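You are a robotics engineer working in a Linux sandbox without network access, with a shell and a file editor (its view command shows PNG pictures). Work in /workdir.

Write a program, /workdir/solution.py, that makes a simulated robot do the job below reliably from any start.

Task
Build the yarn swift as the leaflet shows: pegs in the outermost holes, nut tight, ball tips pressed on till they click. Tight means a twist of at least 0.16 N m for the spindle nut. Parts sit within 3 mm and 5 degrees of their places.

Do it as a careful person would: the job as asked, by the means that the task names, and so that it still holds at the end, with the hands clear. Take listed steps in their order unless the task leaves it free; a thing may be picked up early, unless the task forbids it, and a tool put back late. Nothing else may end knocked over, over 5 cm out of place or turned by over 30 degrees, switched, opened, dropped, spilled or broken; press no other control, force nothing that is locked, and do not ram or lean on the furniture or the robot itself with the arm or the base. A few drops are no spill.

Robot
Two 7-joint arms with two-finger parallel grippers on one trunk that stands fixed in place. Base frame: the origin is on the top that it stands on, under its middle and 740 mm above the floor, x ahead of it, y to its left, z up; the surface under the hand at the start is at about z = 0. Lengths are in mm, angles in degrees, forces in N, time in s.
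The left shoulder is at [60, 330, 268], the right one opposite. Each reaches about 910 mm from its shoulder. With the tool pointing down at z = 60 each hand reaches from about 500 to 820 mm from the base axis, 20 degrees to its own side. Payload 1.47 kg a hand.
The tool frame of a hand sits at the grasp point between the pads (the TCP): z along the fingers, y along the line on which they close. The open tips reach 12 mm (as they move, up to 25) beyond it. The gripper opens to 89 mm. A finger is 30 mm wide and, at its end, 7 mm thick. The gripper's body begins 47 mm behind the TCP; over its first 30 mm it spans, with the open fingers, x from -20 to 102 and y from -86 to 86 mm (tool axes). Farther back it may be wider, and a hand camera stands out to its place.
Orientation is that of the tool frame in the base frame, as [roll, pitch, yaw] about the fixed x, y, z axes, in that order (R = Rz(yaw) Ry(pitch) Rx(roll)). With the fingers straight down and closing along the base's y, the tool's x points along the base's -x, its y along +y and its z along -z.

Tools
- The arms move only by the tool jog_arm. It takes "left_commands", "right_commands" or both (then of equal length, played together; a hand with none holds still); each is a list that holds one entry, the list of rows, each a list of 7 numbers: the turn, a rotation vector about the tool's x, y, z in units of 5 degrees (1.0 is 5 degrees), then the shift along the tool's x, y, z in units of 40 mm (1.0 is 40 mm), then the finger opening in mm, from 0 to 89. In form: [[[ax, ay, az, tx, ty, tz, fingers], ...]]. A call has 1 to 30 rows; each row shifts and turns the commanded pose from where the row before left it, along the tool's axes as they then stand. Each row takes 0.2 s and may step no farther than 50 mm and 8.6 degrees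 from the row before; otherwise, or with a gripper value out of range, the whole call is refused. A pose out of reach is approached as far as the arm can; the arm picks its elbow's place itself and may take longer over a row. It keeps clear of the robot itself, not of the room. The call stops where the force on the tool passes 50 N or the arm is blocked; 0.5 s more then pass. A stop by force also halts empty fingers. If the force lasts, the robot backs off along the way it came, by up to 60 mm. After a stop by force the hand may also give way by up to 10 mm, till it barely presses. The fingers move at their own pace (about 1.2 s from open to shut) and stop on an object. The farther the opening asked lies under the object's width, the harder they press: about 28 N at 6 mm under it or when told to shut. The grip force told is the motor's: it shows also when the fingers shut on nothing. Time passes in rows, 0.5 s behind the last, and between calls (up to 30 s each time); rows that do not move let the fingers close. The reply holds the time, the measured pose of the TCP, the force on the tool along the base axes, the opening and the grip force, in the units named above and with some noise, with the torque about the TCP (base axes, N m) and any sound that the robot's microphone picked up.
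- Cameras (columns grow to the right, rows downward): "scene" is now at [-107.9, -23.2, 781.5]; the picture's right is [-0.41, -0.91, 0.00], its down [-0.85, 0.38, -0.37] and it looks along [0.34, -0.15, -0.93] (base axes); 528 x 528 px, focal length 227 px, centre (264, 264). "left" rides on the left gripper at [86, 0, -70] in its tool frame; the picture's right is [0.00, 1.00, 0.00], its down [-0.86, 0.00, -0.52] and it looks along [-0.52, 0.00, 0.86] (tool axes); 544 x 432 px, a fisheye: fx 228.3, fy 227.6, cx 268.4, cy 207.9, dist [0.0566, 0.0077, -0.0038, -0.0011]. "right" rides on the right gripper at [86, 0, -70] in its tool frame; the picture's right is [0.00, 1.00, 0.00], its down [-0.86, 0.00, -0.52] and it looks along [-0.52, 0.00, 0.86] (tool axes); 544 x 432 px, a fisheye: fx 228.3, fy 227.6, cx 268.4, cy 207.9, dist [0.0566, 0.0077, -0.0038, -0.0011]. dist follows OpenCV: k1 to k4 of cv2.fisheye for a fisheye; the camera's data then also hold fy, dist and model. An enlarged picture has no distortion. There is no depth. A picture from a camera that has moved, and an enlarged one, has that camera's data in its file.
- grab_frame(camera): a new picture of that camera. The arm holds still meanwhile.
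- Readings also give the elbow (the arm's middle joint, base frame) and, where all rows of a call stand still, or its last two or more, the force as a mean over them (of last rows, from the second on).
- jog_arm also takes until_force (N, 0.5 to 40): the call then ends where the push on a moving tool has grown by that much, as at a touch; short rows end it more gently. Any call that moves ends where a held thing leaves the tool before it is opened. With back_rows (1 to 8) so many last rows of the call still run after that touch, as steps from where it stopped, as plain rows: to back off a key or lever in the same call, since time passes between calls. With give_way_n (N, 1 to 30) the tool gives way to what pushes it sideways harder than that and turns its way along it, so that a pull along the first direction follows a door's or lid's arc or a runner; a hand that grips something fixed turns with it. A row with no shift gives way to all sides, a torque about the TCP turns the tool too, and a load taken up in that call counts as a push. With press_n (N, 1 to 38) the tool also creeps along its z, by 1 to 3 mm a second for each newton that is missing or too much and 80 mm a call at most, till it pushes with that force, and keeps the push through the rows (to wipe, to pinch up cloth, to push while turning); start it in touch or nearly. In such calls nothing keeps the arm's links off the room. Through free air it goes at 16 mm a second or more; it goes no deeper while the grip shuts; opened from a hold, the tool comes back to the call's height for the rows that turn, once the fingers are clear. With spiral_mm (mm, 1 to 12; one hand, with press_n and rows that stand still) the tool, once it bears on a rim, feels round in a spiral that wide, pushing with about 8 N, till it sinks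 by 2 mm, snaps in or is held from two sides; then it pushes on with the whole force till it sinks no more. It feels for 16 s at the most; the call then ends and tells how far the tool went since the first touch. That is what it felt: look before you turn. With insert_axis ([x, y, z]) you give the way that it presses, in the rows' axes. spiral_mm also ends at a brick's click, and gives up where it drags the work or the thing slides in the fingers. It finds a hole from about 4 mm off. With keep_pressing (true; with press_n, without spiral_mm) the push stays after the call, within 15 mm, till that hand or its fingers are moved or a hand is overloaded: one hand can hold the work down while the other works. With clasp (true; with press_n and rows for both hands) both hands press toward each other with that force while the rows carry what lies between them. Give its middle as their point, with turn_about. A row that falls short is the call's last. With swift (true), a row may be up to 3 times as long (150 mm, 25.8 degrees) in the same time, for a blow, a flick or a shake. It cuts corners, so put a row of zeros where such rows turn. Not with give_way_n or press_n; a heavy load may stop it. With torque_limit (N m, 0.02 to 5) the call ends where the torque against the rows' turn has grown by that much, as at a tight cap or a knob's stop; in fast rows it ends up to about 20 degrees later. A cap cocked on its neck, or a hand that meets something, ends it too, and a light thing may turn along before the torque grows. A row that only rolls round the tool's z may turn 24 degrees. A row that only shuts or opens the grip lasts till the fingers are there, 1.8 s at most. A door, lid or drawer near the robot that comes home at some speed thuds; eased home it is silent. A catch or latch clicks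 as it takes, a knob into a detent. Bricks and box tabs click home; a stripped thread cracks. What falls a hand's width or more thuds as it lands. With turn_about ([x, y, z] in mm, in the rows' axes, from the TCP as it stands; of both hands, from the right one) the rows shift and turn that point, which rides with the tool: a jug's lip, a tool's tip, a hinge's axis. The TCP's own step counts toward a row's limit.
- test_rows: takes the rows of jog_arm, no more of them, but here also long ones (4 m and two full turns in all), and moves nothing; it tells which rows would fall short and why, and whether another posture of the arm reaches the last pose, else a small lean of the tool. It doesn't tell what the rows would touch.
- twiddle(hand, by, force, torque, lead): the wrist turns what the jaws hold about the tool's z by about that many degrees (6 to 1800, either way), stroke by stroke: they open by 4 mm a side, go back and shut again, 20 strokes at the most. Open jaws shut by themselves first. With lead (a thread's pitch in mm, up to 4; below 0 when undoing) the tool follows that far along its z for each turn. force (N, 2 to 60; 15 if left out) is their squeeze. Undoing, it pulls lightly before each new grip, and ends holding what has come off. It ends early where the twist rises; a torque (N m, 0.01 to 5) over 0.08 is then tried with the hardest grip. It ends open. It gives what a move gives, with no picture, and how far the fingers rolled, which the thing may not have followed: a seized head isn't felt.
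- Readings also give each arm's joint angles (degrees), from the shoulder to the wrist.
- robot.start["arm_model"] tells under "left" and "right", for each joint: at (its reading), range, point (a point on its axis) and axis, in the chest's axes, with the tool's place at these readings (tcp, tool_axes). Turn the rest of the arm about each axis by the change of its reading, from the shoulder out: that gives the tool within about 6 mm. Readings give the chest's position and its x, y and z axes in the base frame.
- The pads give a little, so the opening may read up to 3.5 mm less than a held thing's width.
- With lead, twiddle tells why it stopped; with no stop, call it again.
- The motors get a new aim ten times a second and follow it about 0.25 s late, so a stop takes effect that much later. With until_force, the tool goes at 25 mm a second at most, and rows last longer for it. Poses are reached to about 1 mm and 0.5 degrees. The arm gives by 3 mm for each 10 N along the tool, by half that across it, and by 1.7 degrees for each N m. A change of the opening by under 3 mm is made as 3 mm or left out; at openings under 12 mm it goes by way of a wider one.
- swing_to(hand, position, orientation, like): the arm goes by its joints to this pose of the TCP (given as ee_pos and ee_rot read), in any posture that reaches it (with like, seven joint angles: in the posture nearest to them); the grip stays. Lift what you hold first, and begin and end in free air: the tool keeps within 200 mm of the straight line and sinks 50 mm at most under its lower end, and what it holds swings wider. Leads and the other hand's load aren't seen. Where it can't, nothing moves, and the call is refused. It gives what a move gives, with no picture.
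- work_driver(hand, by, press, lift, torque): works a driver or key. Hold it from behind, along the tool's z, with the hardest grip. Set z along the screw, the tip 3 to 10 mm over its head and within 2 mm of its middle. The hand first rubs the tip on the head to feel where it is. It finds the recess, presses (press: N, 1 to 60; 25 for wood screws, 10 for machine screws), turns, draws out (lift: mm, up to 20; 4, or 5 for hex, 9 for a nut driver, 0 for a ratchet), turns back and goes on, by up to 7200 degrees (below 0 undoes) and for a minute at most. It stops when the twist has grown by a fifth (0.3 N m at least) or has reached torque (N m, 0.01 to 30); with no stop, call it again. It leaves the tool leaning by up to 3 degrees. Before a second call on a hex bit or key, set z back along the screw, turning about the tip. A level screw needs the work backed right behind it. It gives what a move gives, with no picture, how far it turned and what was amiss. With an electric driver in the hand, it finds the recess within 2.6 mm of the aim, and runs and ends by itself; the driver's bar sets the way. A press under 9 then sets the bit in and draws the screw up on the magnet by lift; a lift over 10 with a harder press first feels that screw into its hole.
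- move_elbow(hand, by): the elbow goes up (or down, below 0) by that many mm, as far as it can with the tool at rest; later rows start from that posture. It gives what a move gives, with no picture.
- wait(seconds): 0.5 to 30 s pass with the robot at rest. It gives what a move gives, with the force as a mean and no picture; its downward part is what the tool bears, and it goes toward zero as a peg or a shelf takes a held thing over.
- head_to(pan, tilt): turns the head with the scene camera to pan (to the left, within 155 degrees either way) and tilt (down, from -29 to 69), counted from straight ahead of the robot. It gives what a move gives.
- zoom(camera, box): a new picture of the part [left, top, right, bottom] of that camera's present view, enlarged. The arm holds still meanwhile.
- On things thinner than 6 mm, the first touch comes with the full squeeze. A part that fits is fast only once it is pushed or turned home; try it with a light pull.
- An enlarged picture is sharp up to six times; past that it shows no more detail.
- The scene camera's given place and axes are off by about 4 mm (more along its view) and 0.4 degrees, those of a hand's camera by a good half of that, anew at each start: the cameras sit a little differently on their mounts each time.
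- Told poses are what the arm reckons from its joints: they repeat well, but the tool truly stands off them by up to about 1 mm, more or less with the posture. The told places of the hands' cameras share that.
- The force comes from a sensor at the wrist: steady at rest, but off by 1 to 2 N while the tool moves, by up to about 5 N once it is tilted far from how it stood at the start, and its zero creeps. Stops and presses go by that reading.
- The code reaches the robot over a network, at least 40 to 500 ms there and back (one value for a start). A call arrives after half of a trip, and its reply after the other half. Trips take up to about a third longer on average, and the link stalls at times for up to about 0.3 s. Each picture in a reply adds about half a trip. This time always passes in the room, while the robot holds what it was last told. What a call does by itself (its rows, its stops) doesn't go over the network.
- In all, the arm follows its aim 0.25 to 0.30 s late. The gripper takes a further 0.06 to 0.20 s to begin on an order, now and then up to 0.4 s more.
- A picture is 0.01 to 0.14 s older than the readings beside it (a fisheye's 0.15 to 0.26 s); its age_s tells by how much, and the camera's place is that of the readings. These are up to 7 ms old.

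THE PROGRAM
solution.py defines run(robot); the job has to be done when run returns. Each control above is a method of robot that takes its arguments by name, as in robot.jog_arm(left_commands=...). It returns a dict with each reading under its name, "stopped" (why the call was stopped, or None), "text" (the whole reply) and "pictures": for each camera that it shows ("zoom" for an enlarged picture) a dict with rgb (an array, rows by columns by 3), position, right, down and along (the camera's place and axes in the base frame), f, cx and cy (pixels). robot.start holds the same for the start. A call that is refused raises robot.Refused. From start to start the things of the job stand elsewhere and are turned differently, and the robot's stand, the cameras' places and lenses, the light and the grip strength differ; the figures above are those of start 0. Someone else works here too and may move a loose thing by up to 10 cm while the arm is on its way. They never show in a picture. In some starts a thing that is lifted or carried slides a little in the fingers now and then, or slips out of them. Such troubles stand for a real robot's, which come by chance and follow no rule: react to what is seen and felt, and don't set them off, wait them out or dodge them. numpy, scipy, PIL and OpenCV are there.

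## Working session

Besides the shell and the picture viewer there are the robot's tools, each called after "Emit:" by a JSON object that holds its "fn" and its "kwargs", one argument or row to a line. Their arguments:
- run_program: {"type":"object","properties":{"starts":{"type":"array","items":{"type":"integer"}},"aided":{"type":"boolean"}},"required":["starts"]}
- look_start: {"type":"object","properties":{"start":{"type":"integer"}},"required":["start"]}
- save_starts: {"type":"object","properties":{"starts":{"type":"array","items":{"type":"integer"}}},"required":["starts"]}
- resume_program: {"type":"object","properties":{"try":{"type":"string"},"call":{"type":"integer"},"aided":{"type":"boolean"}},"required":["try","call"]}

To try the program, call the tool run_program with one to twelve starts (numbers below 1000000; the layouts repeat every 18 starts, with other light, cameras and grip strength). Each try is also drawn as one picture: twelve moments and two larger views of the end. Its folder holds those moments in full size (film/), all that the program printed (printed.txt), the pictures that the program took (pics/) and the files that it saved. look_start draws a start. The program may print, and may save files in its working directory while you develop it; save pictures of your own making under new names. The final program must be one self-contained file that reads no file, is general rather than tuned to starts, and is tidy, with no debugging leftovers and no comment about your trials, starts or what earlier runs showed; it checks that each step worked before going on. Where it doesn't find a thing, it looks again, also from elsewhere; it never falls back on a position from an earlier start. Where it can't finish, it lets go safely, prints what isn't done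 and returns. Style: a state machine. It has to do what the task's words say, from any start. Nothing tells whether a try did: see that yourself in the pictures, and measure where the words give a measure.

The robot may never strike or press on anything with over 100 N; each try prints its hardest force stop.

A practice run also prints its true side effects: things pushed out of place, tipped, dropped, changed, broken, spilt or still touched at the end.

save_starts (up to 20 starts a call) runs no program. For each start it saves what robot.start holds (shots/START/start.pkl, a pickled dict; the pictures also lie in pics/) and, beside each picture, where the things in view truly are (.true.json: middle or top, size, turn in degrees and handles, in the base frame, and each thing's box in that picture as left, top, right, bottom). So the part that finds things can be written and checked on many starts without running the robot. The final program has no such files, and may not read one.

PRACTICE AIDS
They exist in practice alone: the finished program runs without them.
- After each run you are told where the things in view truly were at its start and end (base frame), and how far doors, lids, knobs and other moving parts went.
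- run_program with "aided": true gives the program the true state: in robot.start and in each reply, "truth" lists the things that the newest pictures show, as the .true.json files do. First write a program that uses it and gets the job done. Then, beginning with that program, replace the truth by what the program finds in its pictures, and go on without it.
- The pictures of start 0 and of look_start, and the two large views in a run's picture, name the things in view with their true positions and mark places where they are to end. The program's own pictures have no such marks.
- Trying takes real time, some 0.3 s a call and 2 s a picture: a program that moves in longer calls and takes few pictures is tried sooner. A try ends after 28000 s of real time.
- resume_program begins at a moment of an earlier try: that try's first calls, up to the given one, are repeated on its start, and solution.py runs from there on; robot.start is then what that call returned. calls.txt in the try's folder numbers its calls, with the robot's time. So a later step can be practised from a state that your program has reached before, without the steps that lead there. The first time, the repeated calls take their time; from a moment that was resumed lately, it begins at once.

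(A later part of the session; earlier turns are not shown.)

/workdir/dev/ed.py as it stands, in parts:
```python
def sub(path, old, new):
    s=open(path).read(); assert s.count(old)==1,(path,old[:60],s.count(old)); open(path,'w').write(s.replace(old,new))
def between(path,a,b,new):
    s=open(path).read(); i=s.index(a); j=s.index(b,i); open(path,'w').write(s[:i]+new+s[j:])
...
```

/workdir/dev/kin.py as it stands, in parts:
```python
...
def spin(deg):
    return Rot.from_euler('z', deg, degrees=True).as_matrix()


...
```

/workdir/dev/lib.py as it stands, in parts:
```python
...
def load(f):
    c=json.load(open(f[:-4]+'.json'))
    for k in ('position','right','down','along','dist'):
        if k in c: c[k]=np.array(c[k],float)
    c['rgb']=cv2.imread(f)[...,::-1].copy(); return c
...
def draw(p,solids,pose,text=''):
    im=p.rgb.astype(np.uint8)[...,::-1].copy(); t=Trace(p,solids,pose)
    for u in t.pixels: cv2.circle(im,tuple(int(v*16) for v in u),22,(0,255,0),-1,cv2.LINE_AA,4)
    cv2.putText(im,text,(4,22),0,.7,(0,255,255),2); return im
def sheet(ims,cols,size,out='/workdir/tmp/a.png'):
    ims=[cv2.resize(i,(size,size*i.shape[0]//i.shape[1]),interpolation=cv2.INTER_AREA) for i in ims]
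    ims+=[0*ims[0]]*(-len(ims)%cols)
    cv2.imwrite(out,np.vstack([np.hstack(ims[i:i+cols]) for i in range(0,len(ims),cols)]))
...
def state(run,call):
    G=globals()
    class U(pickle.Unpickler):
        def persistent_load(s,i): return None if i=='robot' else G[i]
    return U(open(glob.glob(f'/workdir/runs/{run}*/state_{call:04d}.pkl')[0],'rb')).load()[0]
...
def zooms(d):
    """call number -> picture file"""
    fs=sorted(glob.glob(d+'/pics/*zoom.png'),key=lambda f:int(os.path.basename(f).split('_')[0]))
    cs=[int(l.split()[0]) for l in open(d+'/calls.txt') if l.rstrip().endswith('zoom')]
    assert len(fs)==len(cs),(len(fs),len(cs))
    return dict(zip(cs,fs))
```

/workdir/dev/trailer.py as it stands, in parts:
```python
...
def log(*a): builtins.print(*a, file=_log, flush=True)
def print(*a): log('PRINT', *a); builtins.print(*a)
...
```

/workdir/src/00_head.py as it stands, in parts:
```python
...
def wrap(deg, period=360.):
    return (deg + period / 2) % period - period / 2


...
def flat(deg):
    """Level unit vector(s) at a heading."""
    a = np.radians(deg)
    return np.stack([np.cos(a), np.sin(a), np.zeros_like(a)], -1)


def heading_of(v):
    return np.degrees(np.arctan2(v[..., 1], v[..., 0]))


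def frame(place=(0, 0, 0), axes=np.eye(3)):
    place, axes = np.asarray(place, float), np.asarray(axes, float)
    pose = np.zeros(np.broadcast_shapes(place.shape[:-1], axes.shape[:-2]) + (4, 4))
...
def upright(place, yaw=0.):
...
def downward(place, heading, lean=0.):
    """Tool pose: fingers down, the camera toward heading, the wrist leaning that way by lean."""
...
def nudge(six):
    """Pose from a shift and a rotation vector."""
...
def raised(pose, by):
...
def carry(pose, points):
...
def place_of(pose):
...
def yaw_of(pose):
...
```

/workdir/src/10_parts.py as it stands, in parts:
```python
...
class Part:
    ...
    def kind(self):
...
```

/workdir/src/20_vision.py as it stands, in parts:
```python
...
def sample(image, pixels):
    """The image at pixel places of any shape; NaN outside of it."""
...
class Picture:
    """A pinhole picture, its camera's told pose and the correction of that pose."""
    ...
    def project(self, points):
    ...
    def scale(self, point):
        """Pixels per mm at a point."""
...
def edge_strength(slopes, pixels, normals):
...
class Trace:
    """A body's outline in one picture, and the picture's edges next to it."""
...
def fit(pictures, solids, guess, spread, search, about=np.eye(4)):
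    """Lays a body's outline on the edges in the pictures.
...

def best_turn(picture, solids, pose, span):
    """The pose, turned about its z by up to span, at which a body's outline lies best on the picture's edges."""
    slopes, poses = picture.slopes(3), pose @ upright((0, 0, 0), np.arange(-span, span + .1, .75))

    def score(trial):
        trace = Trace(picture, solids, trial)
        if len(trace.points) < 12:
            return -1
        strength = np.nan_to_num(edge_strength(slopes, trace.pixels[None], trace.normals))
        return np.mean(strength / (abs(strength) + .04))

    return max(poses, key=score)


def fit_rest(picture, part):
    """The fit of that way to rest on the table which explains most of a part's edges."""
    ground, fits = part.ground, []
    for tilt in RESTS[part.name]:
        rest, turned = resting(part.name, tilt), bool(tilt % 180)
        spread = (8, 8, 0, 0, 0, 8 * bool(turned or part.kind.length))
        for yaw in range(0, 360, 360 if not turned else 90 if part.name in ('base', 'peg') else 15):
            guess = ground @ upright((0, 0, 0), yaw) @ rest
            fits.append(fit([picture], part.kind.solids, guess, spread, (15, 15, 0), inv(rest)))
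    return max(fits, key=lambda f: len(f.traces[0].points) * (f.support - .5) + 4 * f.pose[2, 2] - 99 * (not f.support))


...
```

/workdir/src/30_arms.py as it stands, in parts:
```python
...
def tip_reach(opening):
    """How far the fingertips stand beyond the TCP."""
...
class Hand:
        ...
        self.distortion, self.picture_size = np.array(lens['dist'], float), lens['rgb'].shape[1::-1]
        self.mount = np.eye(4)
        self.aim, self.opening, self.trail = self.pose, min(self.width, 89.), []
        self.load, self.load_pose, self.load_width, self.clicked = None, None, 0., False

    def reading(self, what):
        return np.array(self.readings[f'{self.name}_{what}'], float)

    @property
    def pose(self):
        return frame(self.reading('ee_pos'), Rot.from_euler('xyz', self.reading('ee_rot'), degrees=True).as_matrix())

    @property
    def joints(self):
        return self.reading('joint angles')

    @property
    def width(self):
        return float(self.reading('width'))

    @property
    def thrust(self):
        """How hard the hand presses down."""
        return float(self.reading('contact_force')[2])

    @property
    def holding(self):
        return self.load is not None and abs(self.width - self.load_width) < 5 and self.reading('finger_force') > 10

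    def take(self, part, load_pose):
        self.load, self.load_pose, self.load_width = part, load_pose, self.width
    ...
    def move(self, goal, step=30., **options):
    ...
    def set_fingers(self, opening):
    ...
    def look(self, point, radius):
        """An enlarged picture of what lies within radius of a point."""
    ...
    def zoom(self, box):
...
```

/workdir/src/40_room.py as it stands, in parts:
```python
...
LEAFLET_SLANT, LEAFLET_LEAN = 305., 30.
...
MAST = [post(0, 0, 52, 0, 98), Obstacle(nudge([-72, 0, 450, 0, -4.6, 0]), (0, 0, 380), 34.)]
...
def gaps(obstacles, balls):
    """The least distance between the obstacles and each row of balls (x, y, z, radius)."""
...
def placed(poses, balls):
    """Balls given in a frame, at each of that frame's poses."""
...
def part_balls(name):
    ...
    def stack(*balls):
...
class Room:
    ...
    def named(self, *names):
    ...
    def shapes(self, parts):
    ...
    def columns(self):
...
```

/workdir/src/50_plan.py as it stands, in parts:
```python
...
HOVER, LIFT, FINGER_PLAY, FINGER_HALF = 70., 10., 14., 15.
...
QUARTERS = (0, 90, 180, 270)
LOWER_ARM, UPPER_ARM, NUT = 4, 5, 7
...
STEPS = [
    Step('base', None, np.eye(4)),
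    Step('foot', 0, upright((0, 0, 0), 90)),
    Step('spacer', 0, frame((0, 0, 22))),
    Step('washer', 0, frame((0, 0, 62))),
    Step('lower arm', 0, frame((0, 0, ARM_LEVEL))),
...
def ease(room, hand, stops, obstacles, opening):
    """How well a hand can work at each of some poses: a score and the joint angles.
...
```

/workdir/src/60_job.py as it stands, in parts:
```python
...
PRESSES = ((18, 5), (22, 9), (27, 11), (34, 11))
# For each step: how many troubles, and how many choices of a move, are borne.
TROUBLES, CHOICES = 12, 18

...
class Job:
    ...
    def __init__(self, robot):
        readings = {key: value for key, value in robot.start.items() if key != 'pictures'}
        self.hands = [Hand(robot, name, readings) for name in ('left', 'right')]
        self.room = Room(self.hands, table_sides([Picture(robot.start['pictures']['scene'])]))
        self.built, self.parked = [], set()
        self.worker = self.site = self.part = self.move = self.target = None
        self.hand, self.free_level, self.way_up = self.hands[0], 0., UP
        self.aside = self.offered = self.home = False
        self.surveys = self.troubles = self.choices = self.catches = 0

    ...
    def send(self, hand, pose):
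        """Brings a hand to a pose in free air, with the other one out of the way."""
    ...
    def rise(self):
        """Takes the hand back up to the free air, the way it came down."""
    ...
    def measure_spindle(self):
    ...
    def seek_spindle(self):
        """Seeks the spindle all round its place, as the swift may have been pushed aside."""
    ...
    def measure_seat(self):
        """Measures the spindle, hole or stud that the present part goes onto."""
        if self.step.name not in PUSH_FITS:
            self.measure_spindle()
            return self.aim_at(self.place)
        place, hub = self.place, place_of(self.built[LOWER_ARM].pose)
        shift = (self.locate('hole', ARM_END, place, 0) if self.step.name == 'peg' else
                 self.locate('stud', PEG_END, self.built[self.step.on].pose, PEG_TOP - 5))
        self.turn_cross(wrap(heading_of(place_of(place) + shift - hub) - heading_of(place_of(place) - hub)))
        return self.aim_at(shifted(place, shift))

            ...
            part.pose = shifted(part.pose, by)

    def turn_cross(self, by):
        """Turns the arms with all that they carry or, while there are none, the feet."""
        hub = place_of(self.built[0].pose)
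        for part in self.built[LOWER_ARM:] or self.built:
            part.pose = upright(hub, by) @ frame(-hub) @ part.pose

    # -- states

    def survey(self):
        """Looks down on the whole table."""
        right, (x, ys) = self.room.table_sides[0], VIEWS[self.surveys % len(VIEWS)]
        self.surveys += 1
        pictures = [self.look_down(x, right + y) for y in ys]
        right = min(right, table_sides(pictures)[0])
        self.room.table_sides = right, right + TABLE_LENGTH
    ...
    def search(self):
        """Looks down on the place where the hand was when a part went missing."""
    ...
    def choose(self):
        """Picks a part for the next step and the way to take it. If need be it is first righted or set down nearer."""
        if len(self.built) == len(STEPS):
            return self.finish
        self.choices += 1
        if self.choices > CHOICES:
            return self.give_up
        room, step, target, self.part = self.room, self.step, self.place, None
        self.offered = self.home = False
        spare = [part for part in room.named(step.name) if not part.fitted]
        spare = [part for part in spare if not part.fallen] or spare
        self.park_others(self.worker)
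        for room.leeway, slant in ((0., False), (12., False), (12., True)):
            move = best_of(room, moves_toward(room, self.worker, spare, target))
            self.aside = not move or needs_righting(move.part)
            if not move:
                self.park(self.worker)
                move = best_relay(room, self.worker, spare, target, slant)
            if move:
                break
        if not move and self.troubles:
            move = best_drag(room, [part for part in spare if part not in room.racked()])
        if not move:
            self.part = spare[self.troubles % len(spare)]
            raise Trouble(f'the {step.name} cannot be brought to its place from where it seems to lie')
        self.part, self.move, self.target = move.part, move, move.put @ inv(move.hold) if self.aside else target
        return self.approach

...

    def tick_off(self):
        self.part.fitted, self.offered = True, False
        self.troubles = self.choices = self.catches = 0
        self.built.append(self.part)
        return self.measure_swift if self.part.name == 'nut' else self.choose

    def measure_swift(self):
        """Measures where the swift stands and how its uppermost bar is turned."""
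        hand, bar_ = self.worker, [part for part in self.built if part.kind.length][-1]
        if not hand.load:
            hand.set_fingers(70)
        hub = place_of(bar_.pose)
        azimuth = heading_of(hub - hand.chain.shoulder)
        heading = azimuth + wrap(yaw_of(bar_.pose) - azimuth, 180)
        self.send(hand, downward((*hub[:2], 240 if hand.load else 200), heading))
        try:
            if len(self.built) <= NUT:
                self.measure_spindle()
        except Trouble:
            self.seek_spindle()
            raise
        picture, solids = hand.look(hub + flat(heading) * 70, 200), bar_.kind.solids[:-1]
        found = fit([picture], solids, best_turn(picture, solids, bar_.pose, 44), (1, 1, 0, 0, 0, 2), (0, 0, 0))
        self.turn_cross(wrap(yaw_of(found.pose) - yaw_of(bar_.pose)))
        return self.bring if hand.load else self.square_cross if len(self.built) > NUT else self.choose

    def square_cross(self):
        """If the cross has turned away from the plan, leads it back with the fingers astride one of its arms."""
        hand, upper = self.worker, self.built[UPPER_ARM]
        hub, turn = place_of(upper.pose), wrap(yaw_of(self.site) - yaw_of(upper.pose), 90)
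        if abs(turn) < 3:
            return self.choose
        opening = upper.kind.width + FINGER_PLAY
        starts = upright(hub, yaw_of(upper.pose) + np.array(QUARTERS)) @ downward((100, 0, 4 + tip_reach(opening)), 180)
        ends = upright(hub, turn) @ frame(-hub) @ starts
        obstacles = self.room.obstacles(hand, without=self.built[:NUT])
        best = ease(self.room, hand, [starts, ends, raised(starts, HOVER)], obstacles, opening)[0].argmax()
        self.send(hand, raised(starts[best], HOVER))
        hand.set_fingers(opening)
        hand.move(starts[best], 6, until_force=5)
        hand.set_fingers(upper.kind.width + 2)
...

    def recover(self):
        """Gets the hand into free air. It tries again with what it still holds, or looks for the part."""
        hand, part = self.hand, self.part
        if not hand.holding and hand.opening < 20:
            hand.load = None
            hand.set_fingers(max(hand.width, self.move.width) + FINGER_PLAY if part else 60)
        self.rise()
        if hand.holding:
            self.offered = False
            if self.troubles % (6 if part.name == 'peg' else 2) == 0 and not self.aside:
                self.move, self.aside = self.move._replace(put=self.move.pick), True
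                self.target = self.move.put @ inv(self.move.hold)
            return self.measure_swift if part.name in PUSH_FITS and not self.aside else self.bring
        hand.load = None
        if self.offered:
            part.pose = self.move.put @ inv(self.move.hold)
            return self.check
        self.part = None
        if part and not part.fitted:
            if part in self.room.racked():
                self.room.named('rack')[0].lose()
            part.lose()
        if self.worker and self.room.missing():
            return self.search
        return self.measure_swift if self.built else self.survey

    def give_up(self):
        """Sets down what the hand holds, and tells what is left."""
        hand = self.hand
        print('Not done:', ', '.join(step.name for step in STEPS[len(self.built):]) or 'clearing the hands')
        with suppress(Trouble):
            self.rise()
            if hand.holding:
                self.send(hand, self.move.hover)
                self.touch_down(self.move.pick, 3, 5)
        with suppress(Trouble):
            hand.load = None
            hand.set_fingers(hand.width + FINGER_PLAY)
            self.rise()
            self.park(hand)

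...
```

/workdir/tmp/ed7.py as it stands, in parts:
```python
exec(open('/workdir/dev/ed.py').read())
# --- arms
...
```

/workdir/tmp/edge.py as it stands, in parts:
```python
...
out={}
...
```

```bash
cd /workdir && cat > tmp/feet.py <<'E'
exec(open('/workdir/dev/lib.py').read())
import re
ims=[]
for d in sorted(glob.glob('/workdir/runs/%s_*'%sys.argv[1])):
    L=open(d+'/log.txt').read(); pics=zooms(d)
    call=int(re.search(r'STATE measure_swift call (\d+) built 8',L)[1])
    job=state(d.split('/')[-1],call); k=min(k for k in pics if k>call)
    rec=[r for r in pickle.load(open(d+'/fits.pkl','rb')) if r[1]==k][0]
    P=Picture(load(pics[k]),job.worker.mount,rec[2][0][2]); out=[]
    for b in job.built[:2]:
        S=[s for s in b.kind.solids if isinstance(s,Block)]
        f=fit([P],S,best_turn(P,S,b.pose,30),(1,1,0,0,0,2),(0,0,0)); out.append('%.1f (%.2f)'%(wrap(yaw_of(f.pose)-yaw_of(job.site),90),f.support))
    print(d[-11:],'site %.1f'%yaw_of(job.site),'believed',[round(float(wrap(yaw_of(b.pose)-yaw_of(job.site),90)),1) for b in job.built if b.kind.length],'feet now',out,'cross now %.1f'%wrap(yaw_of(rec[4])-yaw_of(job.site),90))
    ims.append(draw(P,S,f.pose,d[-2:]))
sheet(ims,4,340)
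E
python3 tmp/feet.py 042; awk '/STATE screw_down/,/STATE tick_off/' runs/042_start99/log.txt | cut -c1-230
```

```text
042_start88 site 68.0 believed [-0.1, -0.4, -0.6, -1.0] feet now ['2.1 (0.26)', '0.2 (0.27)'] cross now 0.3
042_start89 site 121.7 believed [0.7, 0.4, 0.8, 0.6] feet now ['6.4 (0.22)', '1.4 (0.35)'] cross now 1.5
042_start90 site 152.6 believed [-1.9, -1.9, -1.7, -1.7] feet now ['3.8 (0.26)', '3.6 (0.33)'] cross now -4.1
042_start91 site 144.1 believed [0.4, 0.5, 0.3, 0.3] feet now ['-3.6 (0.23)', '-3.2 (0.34)'] cross now -3.0
042_start92 site 50.9 believed [1.7, 1.2, 1.1, 0.6] feet now ['-9.8 (0.24)', '-10.2 (0.26)'] cross now -16.5
042_start93 site 144.0 believed [-1.3, -1.3, -1.2, -1.1] feet now ['-1.6 (0.26)', '-3.5 (0.10)'] cross now -2.1
042_start94 site 48.1 believed [1.4, 1.5, 1.4, 1.3] feet now ['0.8 (0.24)', '-1.6 (0.26)'] cross now -1.6
042_start95 site 152.6 believed [-1.3, -1.4, -1.2, -1.0] feet now ['-4.9 (0.24)', '-6.2 (0.28)'] cross now -6.0
042_start96 site 52.9 believed [1.4, 1.1, 1.4, 1.3] feet now ['-1.4 (0.24)', '-1.6 (0.25)'] cross now -5.1
042_start97 site 146.6 believed [-0.9, -0.4, -0.7, -0.6] feet now ['6.8 (0.27)', '-0.0 (0.04)'] cross now 0.3
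042_start98 site 44.4 believed [0.6, 0.8, 0.7, 1.0] feet now ['1.2 (0.21)', '0.6 (0.33)'] cross now 0.6
042_start99 site 44.9 believed [-0.2, -0.5, -0.2, 0.0] feet now ['7.6 (0.26)', '-1.2 (0.14)'] cross now 0.6
STATE screw_down call 222 built 7 nut
  223 429s twidd l  {'by': 1800, 'force': 15, 'torque': 0.07, 'lead': 1.25} [295.7 325.9 128.1] [179.7   0.6 149.3] F [ 0.  -0.4 -0.3] T [ 7 -2 -1] w 44.1 0.0 fingers rolled: 1170.0 strokes: 7
  224 496s twidd l  {'by': 1800, 'force': 15, 'torque': 0.07, 'lead': 1.25} [296.4 326.3 125.1] [-179.3    0.6  148.7] F [-0.7 -0.6 -0.4] T [  9 -11  -1] w 44.1 0.1 fingers rolled: 900.0 strokes: 6
  225 520s twidd l  {'by': 1800, 'force': 15, 'torque': 0.07, 'lead': 1.25} [296.4 326.1 124.2] [-179.6   -0.7 -105.7] F [-0.4 -0.6 -0.8] T [ 9 -9 -1] w 44.1 0.0 fingers rolled: 63.0 strokes: 3 stopped: the twist at the wrist rose
STATE tighten call 225 built 7 nut
  226 521s jog_a l 1  [296.7 325.1 125.5] [-179.8    0.2 -105.7] F [-0.2 -0.4 -0.6] T [ 6 -5  0] w 44.1 0.1
  227 523s jog_a l 2  [296.7 325.2 125.6] [-179.8    0.1 -105.7] F [-0.9 -0.6 -0.5] T [ 9 -7  0] w 28.8 27.8
  228 524s jog_a l 3  [296.8 325.2 125.6] [-179.8    0.1 -105.7] F [-3.5 -0.7  4.4] T [ 8 -3  0] w 28.8 27.6
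  229 525s jog_a l 2  [297.  325.3 125.4] [-179.9    0.  -108.1] F [-3.  -1.2  5.3] T [11  1 29] w 28.8 28.0
  230 526s jog_a l 2  [297.1 325.4 125.4] [-179.8    0.  -108.7] F [-0.9 -0.6 -0.5] T [  8 -11   8] w 28.8 27.8
STATE check call 230 built 7 nut
  231 528s jog_a l 2  [296.7 325.3 125.6] [-179.8    0.  -108.7] F [-0.6 -0.6 -0.4] T [  7 -10  -1] w 42.0 0.1
  232 529s jog_a l 3  [296.3 325.5 165.4] [-179.7    0.  -108.7] F [-0.6 -0.7 -0.5] T [ 11 -10  -2] w 42.0 0.1
  fit 62 check sup 0.65 n 131 at [296.  325.8  98. ] d [-0.3 -1.   0. ] [0. 0. 0.]
STATE tick_off call 233 built 7 nut
```

View /workdir/tmp/a.png

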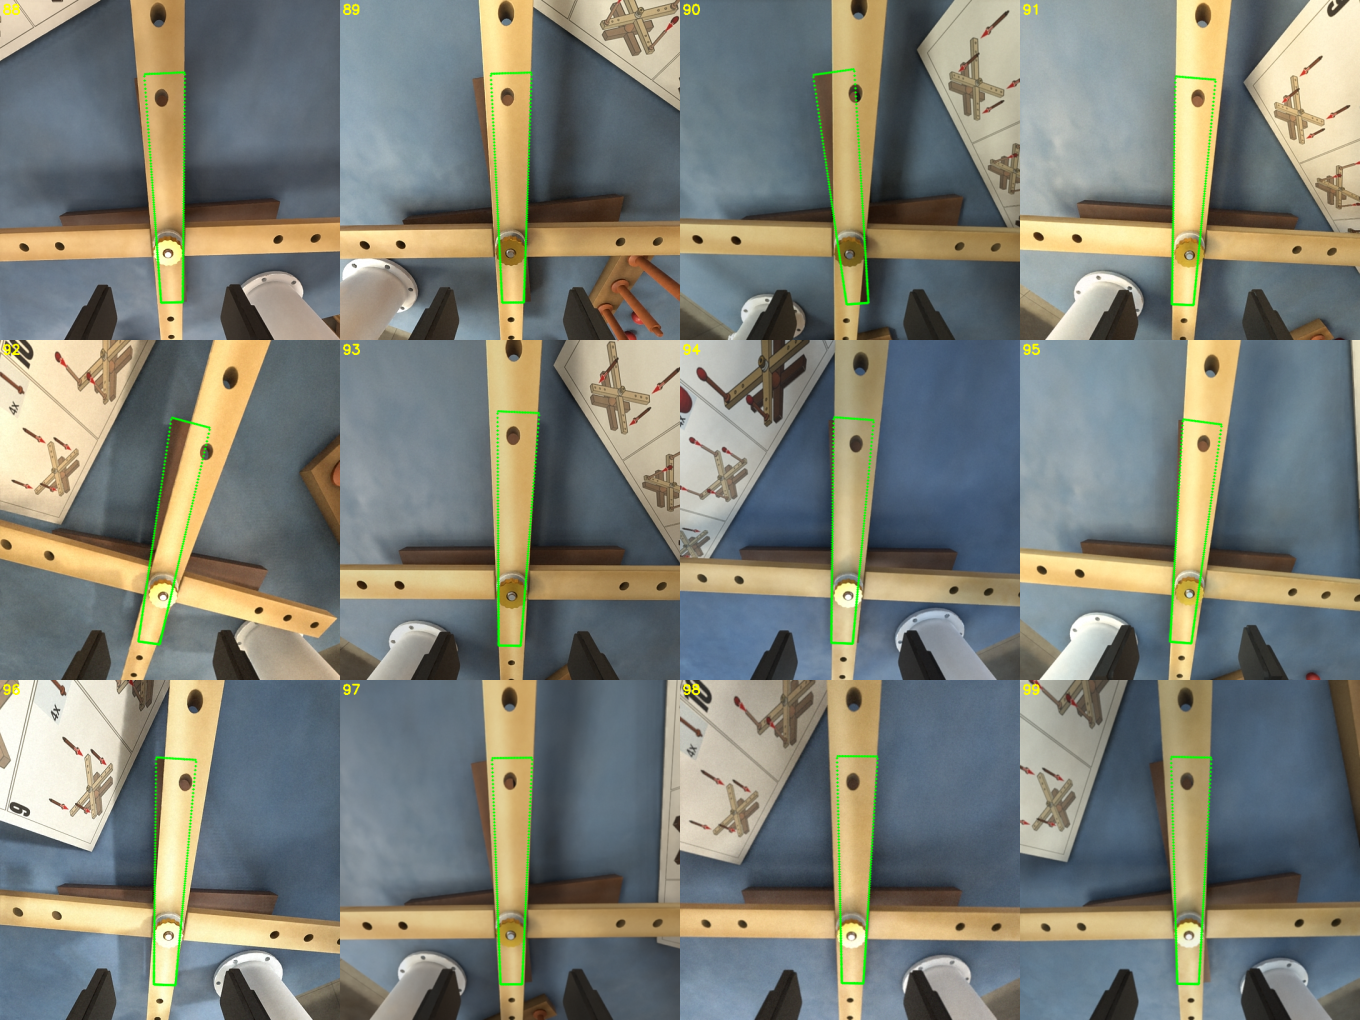

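```bash
cd /workdir && ls tmp | head -100 | tr '\n' ' '; ls runs | head -8; ls runs/001*/pics | head -40 | tr '\n' ' '
```

```text
a.png audit.py avg.py b.jpg b.png b.py bs.py c.py clicks.py col.py common.py d1.py d2.py d3.py d4.py d5.py det.py dims.py drops.py dry.py e.py e_040.py e_old.py ed1.py ed2.py ed3.py ed4.py ed5.py ed6.py ed7.py edge.py f1.py f2.py f3.py f4.py fail_-.png fail_0F.png fail_7F.png fail_8F.png fallen.pkl feet.py fing jams.py k.py lat.py layouts.pkl locs.py m0.png m1.png m1.txt m2.txt m3.py mock.py moved.py near.py o1 o1.txt o2 o2.txt ortho.py pegs.py pegs2.py pegs3.py picks.py q1.py q2.py q3.py q4.py q5.py q6.py q7.py r0.txt r1.txt reach.py reach_0.png reh.py reh2.py sides.pkl site.py src_029 src_033 src_035 src_036 src_037 src_040 src_042 src_old t.py t1.py t2.py v.py w wr.py x.py 001_start0
003_start0
004_start17
005_start17
006_start17
007_start17
008_start17
009_start0
000_scene.png 
```

```bash
cd /workdir && for r in runs/00[345]*; do echo $r $(ls $r/pics | grep png | tr '\n' ' ' | cut -c1-400); done; cat > tmp/t.py <<'E'
exec(open('/workdir/dev/lib.py').read())
fs=[f for f in sorted(glob.glob('/workdir/runs/003*/pics/*zoom.png'))][:20]
ims=[]
for f in fs:
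    im=cv2.resize(cv2.imread(f),(400,400)); cv2.putText(im,f[-12:],(4,22),0,.7,(0,255,255),2); ims.append(im)
sheet(ims,5,260)
E
python3 tmp/t.py
```

```text
runs/003_start0
runs/004_start17
runs/005_start17ls: cannot access 'runs/003_start0/pics': No such file or directory
ls: cannot access 'runs/004_start17/pics': No such file or directory
ls: cannot access 'runs/005_start17/pics': No such file or directory
Traceback (most recent call last):
  File "/workdir/tmp/t.py", line 6, in <module>
    sheet(ims,5,260)
    ~~~~~^^^^^^^^^^^
  File "<string>", line 16, in sheet
IndexError: list index out of range
```

View /workdir/tmp/a.png

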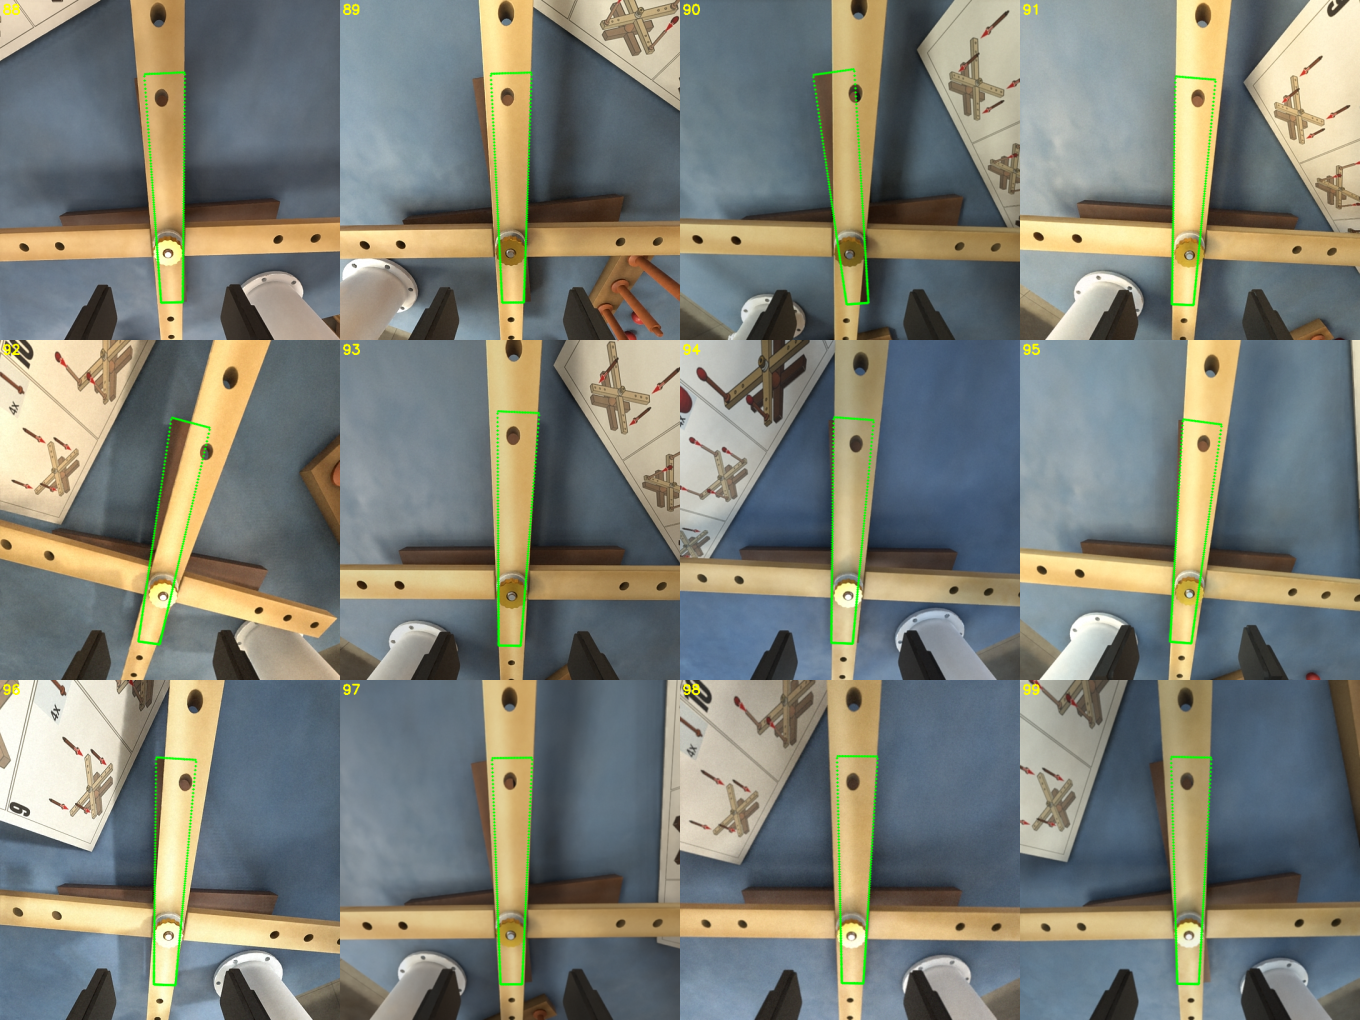

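```bash
cd /workdir && cat > tmp/t.py <<'E'
exec(open('/workdir/dev/lib.py').read())
import re
ims=[]
for run in ('042_start94','042_start92'):
    d='/workdir/runs/'+run; Z=zooms(d); L=open(d+'/log.txt').read()
    call=int(re.search(r'STATE measure_swift call (\d+) built 8',L)[1]); job=state(run,call)
    lf,=job.room.named('leaflet'); S=lf.pose@nudge([0,0,0,-LEAFLET_LEAN,0,0])
    u,v=np.meshgrid(np.arange(-215,215,.33),np.arange(305,0,-.33)); pts=carry(S,np.stack([u,0*u,v],-1))
    best=np.zeros(u.shape); im=np.zeros(u.shape+(3,))
    for k in [*sorted(Z)[:8],min(k for k in Z if k>call)]:
        P=Picture(load(Z[k]))
        if P.focal>600: continue
        s=sample(P.rgb,P.project(pts)); q=np.where(np.isnan(s[...,0]),0,P.scale(pts)); m=q>best; im[m]=s[m]; best[m]=q[m]
    ims.append(im[...,::-1].astype(np.uint8))
sheet(ims[:1],1,1300)
E
python3 tmp/t.py
```

```text
(no output)
```

View /workdir/tmp/a.png

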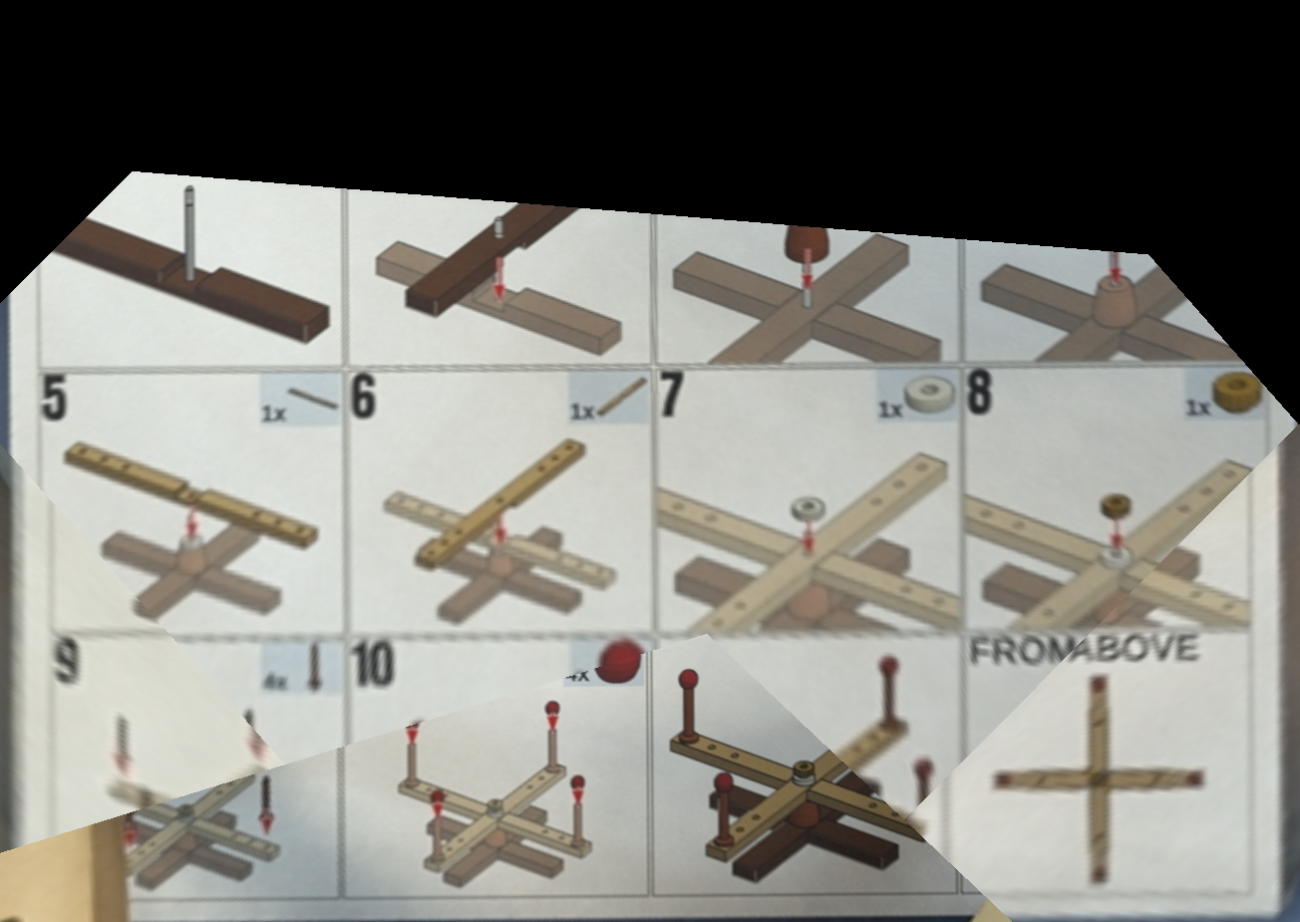

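```bash
cd /workdir && cat > tmp/t.py <<'E'
exec(open('/workdir/dev/ed.py').read())
between(V,'def best_turn(','def fit_rest(','''def turn_of(picture, part):
    """How far a bar has turned about its middle, by up to an eighth of a round."""
    solids, slopes = part.kind.solids[:-1], picture.slopes(3)

    def score(trial):
        trace = Trace(picture, solids, trial)
        if len(trace.points) < 12:
            return -1
        strength = np.nan_to_num(edge_strength(slopes, trace.pixels[None], trace.normals))
        return np.mean(strength / (abs(strength) + .04))

    guess = max(part.pose @ upright((0, 0, 0), np.arange(-44, 44.1, .75)), key=score)
    found = fit([picture], solids, guess, (1, 1, 0, 0, 0, 2), (0, 0, 0))
    return wrap(yaw_of(found.pose) - yaw_of(part.pose))


''')
E
python3 tmp/t.py; cat dev/ed.py; grep -n "def fit_rest" -B22 -A2 src/20_vision.py
```

```text
def sub(path, old, new):
    s=open(path).read(); assert s.count(old)==1,(path,old[:60],s.count(old)); open(path,'w').write(s.replace(old,new))
def between(path,a,b,new):
    s=open(path).read(); i=s.index(a); j=s.index(b,i); open(path,'w').write(s[:i]+new+s[j:])
H,P,V,A,R,L,J=[f'/workdir/src/{n}.py' for n in '00_head 10_parts 20_vision 30_arms 40_room 50_plan 60_job'.split()]
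270-    if len(trace.points) < 12:
271-        return 0.
272-    trace.snap(picture.slopes(1.5), 1.5)
273-    return float(np.mean(trace.weights * (abs(trace.misses(pose)) < 1.2)))
274-
275-
276-def turn_of(picture, part):
277-    """How far a bar has turned about its middle, by up to an eighth of a round."""
278-    solids, slopes = part.kind.solids[:-1], picture.slopes(3)
279-
280-    def score(trial):
281-        trace = Trace(picture, solids, trial)
282-        if len(trace.points) < 12:
283-            return -1
284-        strength = np.nan_to_num(edge_strength(slopes, trace.pixels[None], trace.normals))
285-        return np.mean(strength / (abs(strength) + .04))
286-
287-    guess = max(part.pose @ upright((0, 0, 0), np.arange(-44, 44.1, .75)), key=score)
288-    found = fit([picture], solids, guess, (1, 1, 0, 0, 0, 2), (0, 0, 0))
289-    return wrap(yaw_of(found.pose) - yaw_of(part.pose))
290-
291-
292:def fit_rest(picture, part):
293-    """The fit of that way to rest on the table which explains most of a part's edges."""
294-    ground, fits = part.ground, []
```

```bash
cd /workdir && cat > tmp/t.py <<'E'
exec(open('/workdir/dev/ed.py').read())
between(J,'    def turn_cross(self, by):','    # -- states','''    def spin(self, by):
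        """A turn about the spindle."""
        hub = place_of(self.built[0].pose)
        return upright(hub, by) @ frame(-hub)

    def turn_parts(self, parts, by):
        for part in parts:
            part.pose = self.spin(by) @ part.pose

''')
sub(J,'''        self.turn_cross(wrap(heading_of(place_of(place) + shift - hub) - heading_of(place_of(place) - hub)))
''','''        self.turn_parts(self.cross, wrap(heading_of(place_of(place) + shift - hub) - heading_of(place_of(place) - hub)))
''')
sub(J,'''    @property
    def place(self):''','''    @property
    def stand(self):
        return self.built[:LOWER_ARM]

    @property
    def cross(self):
        """The arms with all that they carry."""
        return self.built[LOWER_ARM:]

    @property
    def complete(self):
        return len(self.built) == len(STEPS)

    @property
    def place(self):''')
sub(J,'''        if len(self.built) == len(STEPS):
            return self.finish''','''        if self.complete:
            return self.finish''')
sub(J,"        self.surveys = self.troubles = self.choices = self.catches = 0","        self.surveys = self.troubles = self.choices = self.catches = self.squarings = 0")
between(J,'    def tick_off(self):','    def recover(self):','''    def tick_off(self):
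        self.part.fitted, self.offered = True, False
        self.troubles = self.choices = self.catches = self.squarings = 0
        self.built.append(self.part)
        return self.measure_swift if self.part.name == 'nut' or self.complete else self.choose

    def measure_swift(self):
        """Measures where the swift stands, and how its feet and its cross are turned."""
        hand, top_bar = self.worker, [part for part in self.built if part.kind.length][-1]
        if not hand.load:
            hand.set_fingers(70)
        hub = place_of(top_bar.pose)
        azimuth = heading_of(hub - hand.chain.shoulder)
        heading = azimuth + wrap(yaw_of(top_bar.pose) - azimuth, 180)
        self.send(hand, downward((*hub[:2], 240 if hand.load else 200), heading))
        try:
            if len(self.built) <= NUT:
                self.measure_spindle()
        except Trouble:
            self.seek_spindle()
            raise
        picture = hand.look(hub + flat(heading) * 70, 200)
        self.turn_parts(self.cross or self.stand, turn_of(picture, top_bar))
        if self.complete:
            self.turn_parts(self.stand, turn_of(picture, self.stand[0]))
            self.site = self.stand[0].pose
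        return self.bring if hand.load else self.square_cross if len(self.built) > NUT else self.choose

    def square_cross(self):
        """Leads the cross, with the fingers astride an arm, to where the plan has it and at last over the feet."""
        room, hand, upper = self.room, self.worker, self.built[UPPER_ARM]
        turn, opening = wrap(yaw_of(self.site) - yaw_of(upper.pose), 90), upper.kind.width + FINGER_PLAY
        if abs(turn) < 2.5:
            return self.choose
        starts = upper.pose @ upright((0, 0, 0), QUARTERS) @ downward((100, 0, 4 + tip_reach(opening)), 180)
        ends, obstacles = self.spin(turn) @ starts, room.obstacles(hand, without=self.built[:NUT])
        scores = ease(room, hand, [starts, ends, raised(starts, HOVER)], obstacles, opening)[0]
        turned = np.vstack([placed(self.spin(turn) @ part.pose, part_balls(part.name)) for part in self.cross])
        beside = MAST + room.columns() + room.shapes(room.named('leaflet'))
        self.squarings += 1
        if self.squarings > 4 or scores.max() == -np.inf or gaps(beside, turned) < 4:
            print(f'the cross stays turned by {-turn:.0f} degrees')
            return self.choose
        self.send(hand, raised(starts[scores.argmax()], HOVER))
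        hand.set_fingers(opening)
        hand.move(starts[scores.argmax()], 6, until_force=5)
        hand.set_fingers(upper.kind.width + 2)
        hand.move(ends[scores.argmax()], 2)
        hand.set_fingers(opening)
        self.rise()
        self.turn_parts(self.cross, turn)
        return self.measure_swift

''')
E
python3 tmp/t.py; grep -n "turn_cross\|best_turn" src/*; cat > tmp/feet.py <<'E'
exec(open('/workdir/dev/lib.py').read())
import re
ims=[]
for d in sorted(sum((glob.glob('/workdir/runs/%s_*'%a) for a in sys.argv[1:]),[])):
    L=open(d+'/log.txt').read(); run=d.split('/')[-1]
    if 'STATE finish' not in L: continue
    end=state(run,int(re.search(r'STATE finish call (\d+)',L)[1])); room=end.room; hand=end.worker; upper=end.built[UPPER_ARM]; out=[]
    for turn in (-10,0,10):
        starts = upper.pose @ upright((0, 0, 0), QUARTERS) @ downward((100, 0, 4 + tip_reach(48)), 180)
        sc=ease(room, hand, [starts, end.spin(turn)@starts, raised(starts, HOVER)], room.obstacles(hand, without=end.built[:NUT]), 48)[0]
        turned = np.vstack([placed(end.spin(turn) @ part.pose, part_balls(part.name)) for part in end.cross])
        out.append('%.0f/%.0f'%(sc.max(),gaps(MAST + room.columns() + room.shapes(room.named('leaflet')),turned)))
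    try: pics=zooms(d)
    except Exception: pics={}
    for call in re.findall(r'STATE measure_swift call (\d+) built (?:8|9|1\d)',L) if pics else []:
        call=int(call); job=state(run,call); k=min(k for k in pics if k>call)
        rec=[r for r in pickle.load(open(d+'/fits.pkl','rb')) if r[1]==k][0]
        P=Picture(load(pics[k]),job.worker.mount,rec[2][0][2]); out.append('feet %.1f'%(turn_of(P,job.built[0])+wrap(yaw_of(job.built[0].pose)-yaw_of(job.site),90)))
    print(run,out)
E
python3 tmp/feet.py 037 040 042
```

```text
Traceback (most recent call last):
  File "/workdir/tmp/feet.py", line 7, in <module>
    end=state(run,int(re.search(r'STATE finish call (\d+)',L)[1])); room=end.room; hand=end.worker; upper=end.built[UPPER_ARM]; out=[]
  File "<string>", line 48, in state
TypeError: Move.__new__() missing 1 required positional argument: 'slant'
```

```bash
cd /workdir && sed -i '2a Move.__new__.__defaults__=(False,False)' tmp/feet.py; python3 tmp/feet.py 037 040 042
```

```text
037_start55 ['15/-6', '16/22', '16/1']
037_start56 ['16/5', '16/38', '16/19']
037_start57 ['16/16', '16/42', '15/21']
037_start58 ['16/-3', '16/16', '15/-4']
037_start59 ['16/57', '16/63', '16/44']
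037_start61 ['16/36', '16/26', '15/17']
037_start62 ['16/26', '16/33', '16/11']
037_start63 ['16/1', '16/29', '15/58']
040_start82 ['17/6', '18/21', '18/31', 'feet 1.4']
040_start84 ['18/-4', '19/32', '18/27', 'feet 4.9']
040_start85 ['15/8', '16/23', '16/35', 'feet -3.3', 'feet -3.1', 'feet -3.0', 'feet -2.6']
040_start86 ['16/24', '16/17', '16/-3', 'feet 8.1', 'feet 8.1', 'feet 9.0', 'feet 9.0', 'feet 9.6', 'feet 9.5', 'feet 9.0', 'feet 9.0', 'feet 8.8', 'feet 8.8', 'feet 8.8', 'feet 8.8', 'feet 9.5', 'feet 9.5', 'feet 9.9', 'feet 9.9', 'feet 9.9']
042_start88 ['16/46', '16/35', '15/28', 'feet 2.1', 'feet 3.2']
042_start89 ['16/15', '17/27', '17/4', 'feet 6.4']
042_start90 ['16/24', '16/36', '16/17', 'feet 3.8', 'feet 4.0']
042_start91 ['16/25', '16/25', '15/4', 'feet -3.6', 'feet -3.6']
042_start92 ['16/12', '16/30', '16/7', 'feet -9.8']
042_start93 ['16/15', '16/42', '16/21', 'feet -1.6']
042_start94 ['16/-3', '16/15', '15/13', 'feet 0.8']
042_start95 ['15/60', '16/60', '16/43', 'feet -4.9']
042_start96 ['16/7', '16/26', '15/1', 'feet -1.0']
042_start97 ['16/41', '16/33', '16/24', 'feet 6.8']
042_start98 ['16/24', '16/29', '16/7', 'feet 1.2', 'feet 1.8']
042_start99 ['16/23', '16/56', '16/34', 'feet 7.6']
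```

```bash
cd /workdir && cat > tmp/t.py <<'E'
exec(open('/workdir/dev/ed.py').read())
sub(J,'''    def turn_parts(self''','''    def can_turn(self, by):
        """Whether the cross would stand clear of the robot and the leaflet after a turn."""
        balls = np.vstack([placed(self.spin(by) @ part.pose, part_balls(part.name)) for part in self.cross])
        return gaps(MAST + self.room.columns() + self.room.shapes(self.room.named('leaflet')), balls) > 3

    def turn_parts(self''')
between(J,'    def square_cross(self):','    def recover(self):','''    def square_cross(self):
        """Leads the cross, with the fingers astride an arm, to where the plan has it and at last over the feet."""
        hand, upper = self.worker, self.built[UPPER_ARM]
        askew, opening = wrap(yaw_of(self.site) - yaw_of(upper.pose), 90), upper.kind.width + FINGER_PLAY
        turn = next(filter(self.can_turn, askew * np.linspace(1, .2, 9)), 0.)
        starts = upper.pose @ upright((0, 0, 0), QUARTERS) @ downward((100, 0, 4 + tip_reach(opening)), 180)
        stops = [starts, self.spin(turn) @ starts, raised(starts, HOVER)]
        scores = ease(self.room, hand, stops, self.room.obstacles(hand, without=self.built[:NUT]), opening)[0]
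        self.squarings += 1
        if abs(turn) < 2.5 or self.squarings > 4 or scores.max() == -np.inf:
            if abs(askew) > 5:
                print(f'the cross stays askew by {abs(askew):.0f} degrees')
            return self.choose
        start, end, hover = (poses[scores.argmax()] for poses in stops)
        self.send(hand, hover)
        hand.set_fingers(opening)
        hand.move(start, 6, until_force=5)
        hand.set_fingers(upper.kind.width + 2)
        hand.move(end, 2)
        hand.set_fingers(opening)
        self.rise()
        self.turn_parts(self.cross, turn)
        return self.measure_swift

''')
sub(J,"""        self.squarings += 1
        if abs(turn) < 2.5 or self.squarings > 4 or""","""        if abs(turn) < 2.5 or self.squarings >= SQUARINGS or""")
sub(J,"""        start, end, hover = (""","""        self.squarings += 1
        start, end, hover = (""")
sub(J,"""# For each step: how many troubles, and how many choices of a move, are borne.
TROUBLES, CHOICES = 12, 18""","""# For each step: how many troubles, choices of a move and turns of the cross are borne.
TROUBLES, CHOICES, SQUARINGS = 12, 18, 4""")
sub(J,"or 'clearing the hands')","or 'squaring the cross')")
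E
python3 tmp/t.py; awk 'length>120{print FILENAME": "FNR}' src/*; cat tmp/mock.py | head -70
```

```text
# kinematic stand-in for the robot, to shake out slips of the pen; injects random troubles
exec(open('dev/lib.py').read())
import traceback,random
class Mock:
    class Refused(Exception): pass
    def __init__(s,st,p): s.start=pickle.load(open(f'shots/{st}/start.pkl','rb')); s.r={k:v for k,v in s.start.items() if k!='pictures'}; s.p=p; s.n=0
    def set(s,n,P,q=None):
        h=s.H[n]; s.r[n+'_ee_pos']=place_of(P); s.r[n+'_ee_rot']=Rot.from_matrix(P[:3,:3]).as_euler('xyz',degrees=True)
        if q is None:
            q,ok=h.chain.inverse(P); q=q[0]
            if not ok[0]: print('   out of reach',n,place_of(P).round(),q.round(),traceback.extract_stack()[-6].name,traceback.extract_stack()[-5].name)
        s.r[n+'_joint angles']=q
    def out(s,stopped=None,**k): s.n+=1; return dict(s.r,stopped=stopped,text='',**k)
    def swing_to(s,hand,position,orientation,like): s.set(hand,frame(position,Rot.from_euler('xyz',orientation,degrees=True).as_matrix()),np.array(like)); return s.out()
    def jog_arm(s,left_commands=None,right_commands=None,**o):
        n='left' if left_commands else 'right'; rows=np.array((left_commands or right_commands)[0]); assert 1<=len(rows)<=30
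        P=s.H[n].aim
        for r in rows:
            assert norm(r[3:6])*40<=50 and norm(r[:3])*5<=8.6,r
            P=P@nudge([*(r[3:6]*40),*(r[:3]*5)])
        s.set(n,P); w=rows[-1,6]; j=s.job; who=[f.name for f in traceback.extract_stack()]
        if w>0: s.r[n+'_width'],s.r[n+'_finger_force']=w,0
        elif 'close_on_part' in who: s.r[n+'_width'],s.r[n+'_finger_force']=j.move.width-1,26
        elif s.r[n+'_finger_force']<1 or s.H[n].load and random.random()<s.p/10: s.r[n+'_width'],s.r[n+'_finger_force']=0,20
        if 'tighten' in who: s.r[n+'_ft_torque']=[0,0,s.r[n+'_ft_torque'][2]+.05]
        return s.out('touch' if 'drag' in who and o.get('until_force')==3 else None)
    def twiddle(s,hand,**k): s.set(hand,s.job.move.put); s.r[hand+'_width'],s.r[hand+'_finger_force']=38,0; return s.out('tight')
    def zoom(s,camera,box):
        T=s.H[camera].pose@s.H[camera].eye
        return s.out(pictures={'zoom':dict(rgb=np.zeros((8,8,3)),position=place_of(T),right=T[:3,0],down=T[:3,1],along=T[:3,2],f=900,cx=272,cy=272)})
def mock(st,p=0,seed=0):
    global fit_rest,fit,shows,fit_mount,best_turn,sight,table_sides
    random.seed(seed); truth=fake_room(st); m=Mock(st,p); job=Job.__new__(Job)
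    table_sides=lambda pics:truth.table_sides
    job.__init__(m); m.H={h.name:h for h in job.hands}; m.job=job
    fit=lambda pics,sol,g,*a:Fit(g,.9 if random.random()>p else .1,[]); fit_mount=lambda a,b,g:(np.eye(4),g); best_turn=lambda a,b,g,c:g@upright((0,0,0),random.uniform(-20,5))
    def fit_rest(pic,part):
        if part.fallen or getattr(part,'tossed',0)==len(part.misses): return Fit(part.pose,.9,[])
        part.tossed=len(part.misses); t=random.choice(RESTS[part.name]); print('   tossed',part.name,t)
        return Fit(part.ground@upright((0,0,0),random.uniform(0,360)*(not part.kind.length))@resting(part.name,t),.9,[])
    def shows(pic,sol,pose): return .9 if not (isinstance(sol[0],Notch) or sol is SPINDLE) or job.part.name in('base','lower arm') else .1
    def sight(pic,kind): return [Sighting(1.3,q.pose) for q in truth.parts if q.kind.patch==kind!='peg']+[Sighting(1.3,upright((random.uniform(100,450),random.uniform(-500,400),0),random.uniform(0,360)))]*(kind=='peg')
    f=Push.__dict__.get('_f',Push.follow); Push._f=f
    def follow(s,poses):
        f(s,poses); s.force=max(0,(12-s.lead[2])*.9); s.height=max(s.lead[2]*1.0,0); s.drift=[0,0]
        if job.part.name=='ball' and s.force>12: s.hand.clicked=True
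    Push.follow=follow
    job.run(job.survey); print(st,seed,'built',len(job.built),'calls',m.n,flush=True)
_travel=Room.travel
def travel(room,h,goal):
    q,ok=h.chain.inverse(goal); c=room.clearance(h,q,room.obstacles(h),gripper_balls(h.width))[0]
    if c<0: print('   tight goal %.0f'%c,h.name,place_of(goal).round(),traceback.extract_stack()[-3].name)
    _travel(room,h,goal)
Room.travel=travel
if __name__=='__main__':
    for a in sys.argv[2:]: mock(int(a),float(sys.argv[1]),int(a))
```

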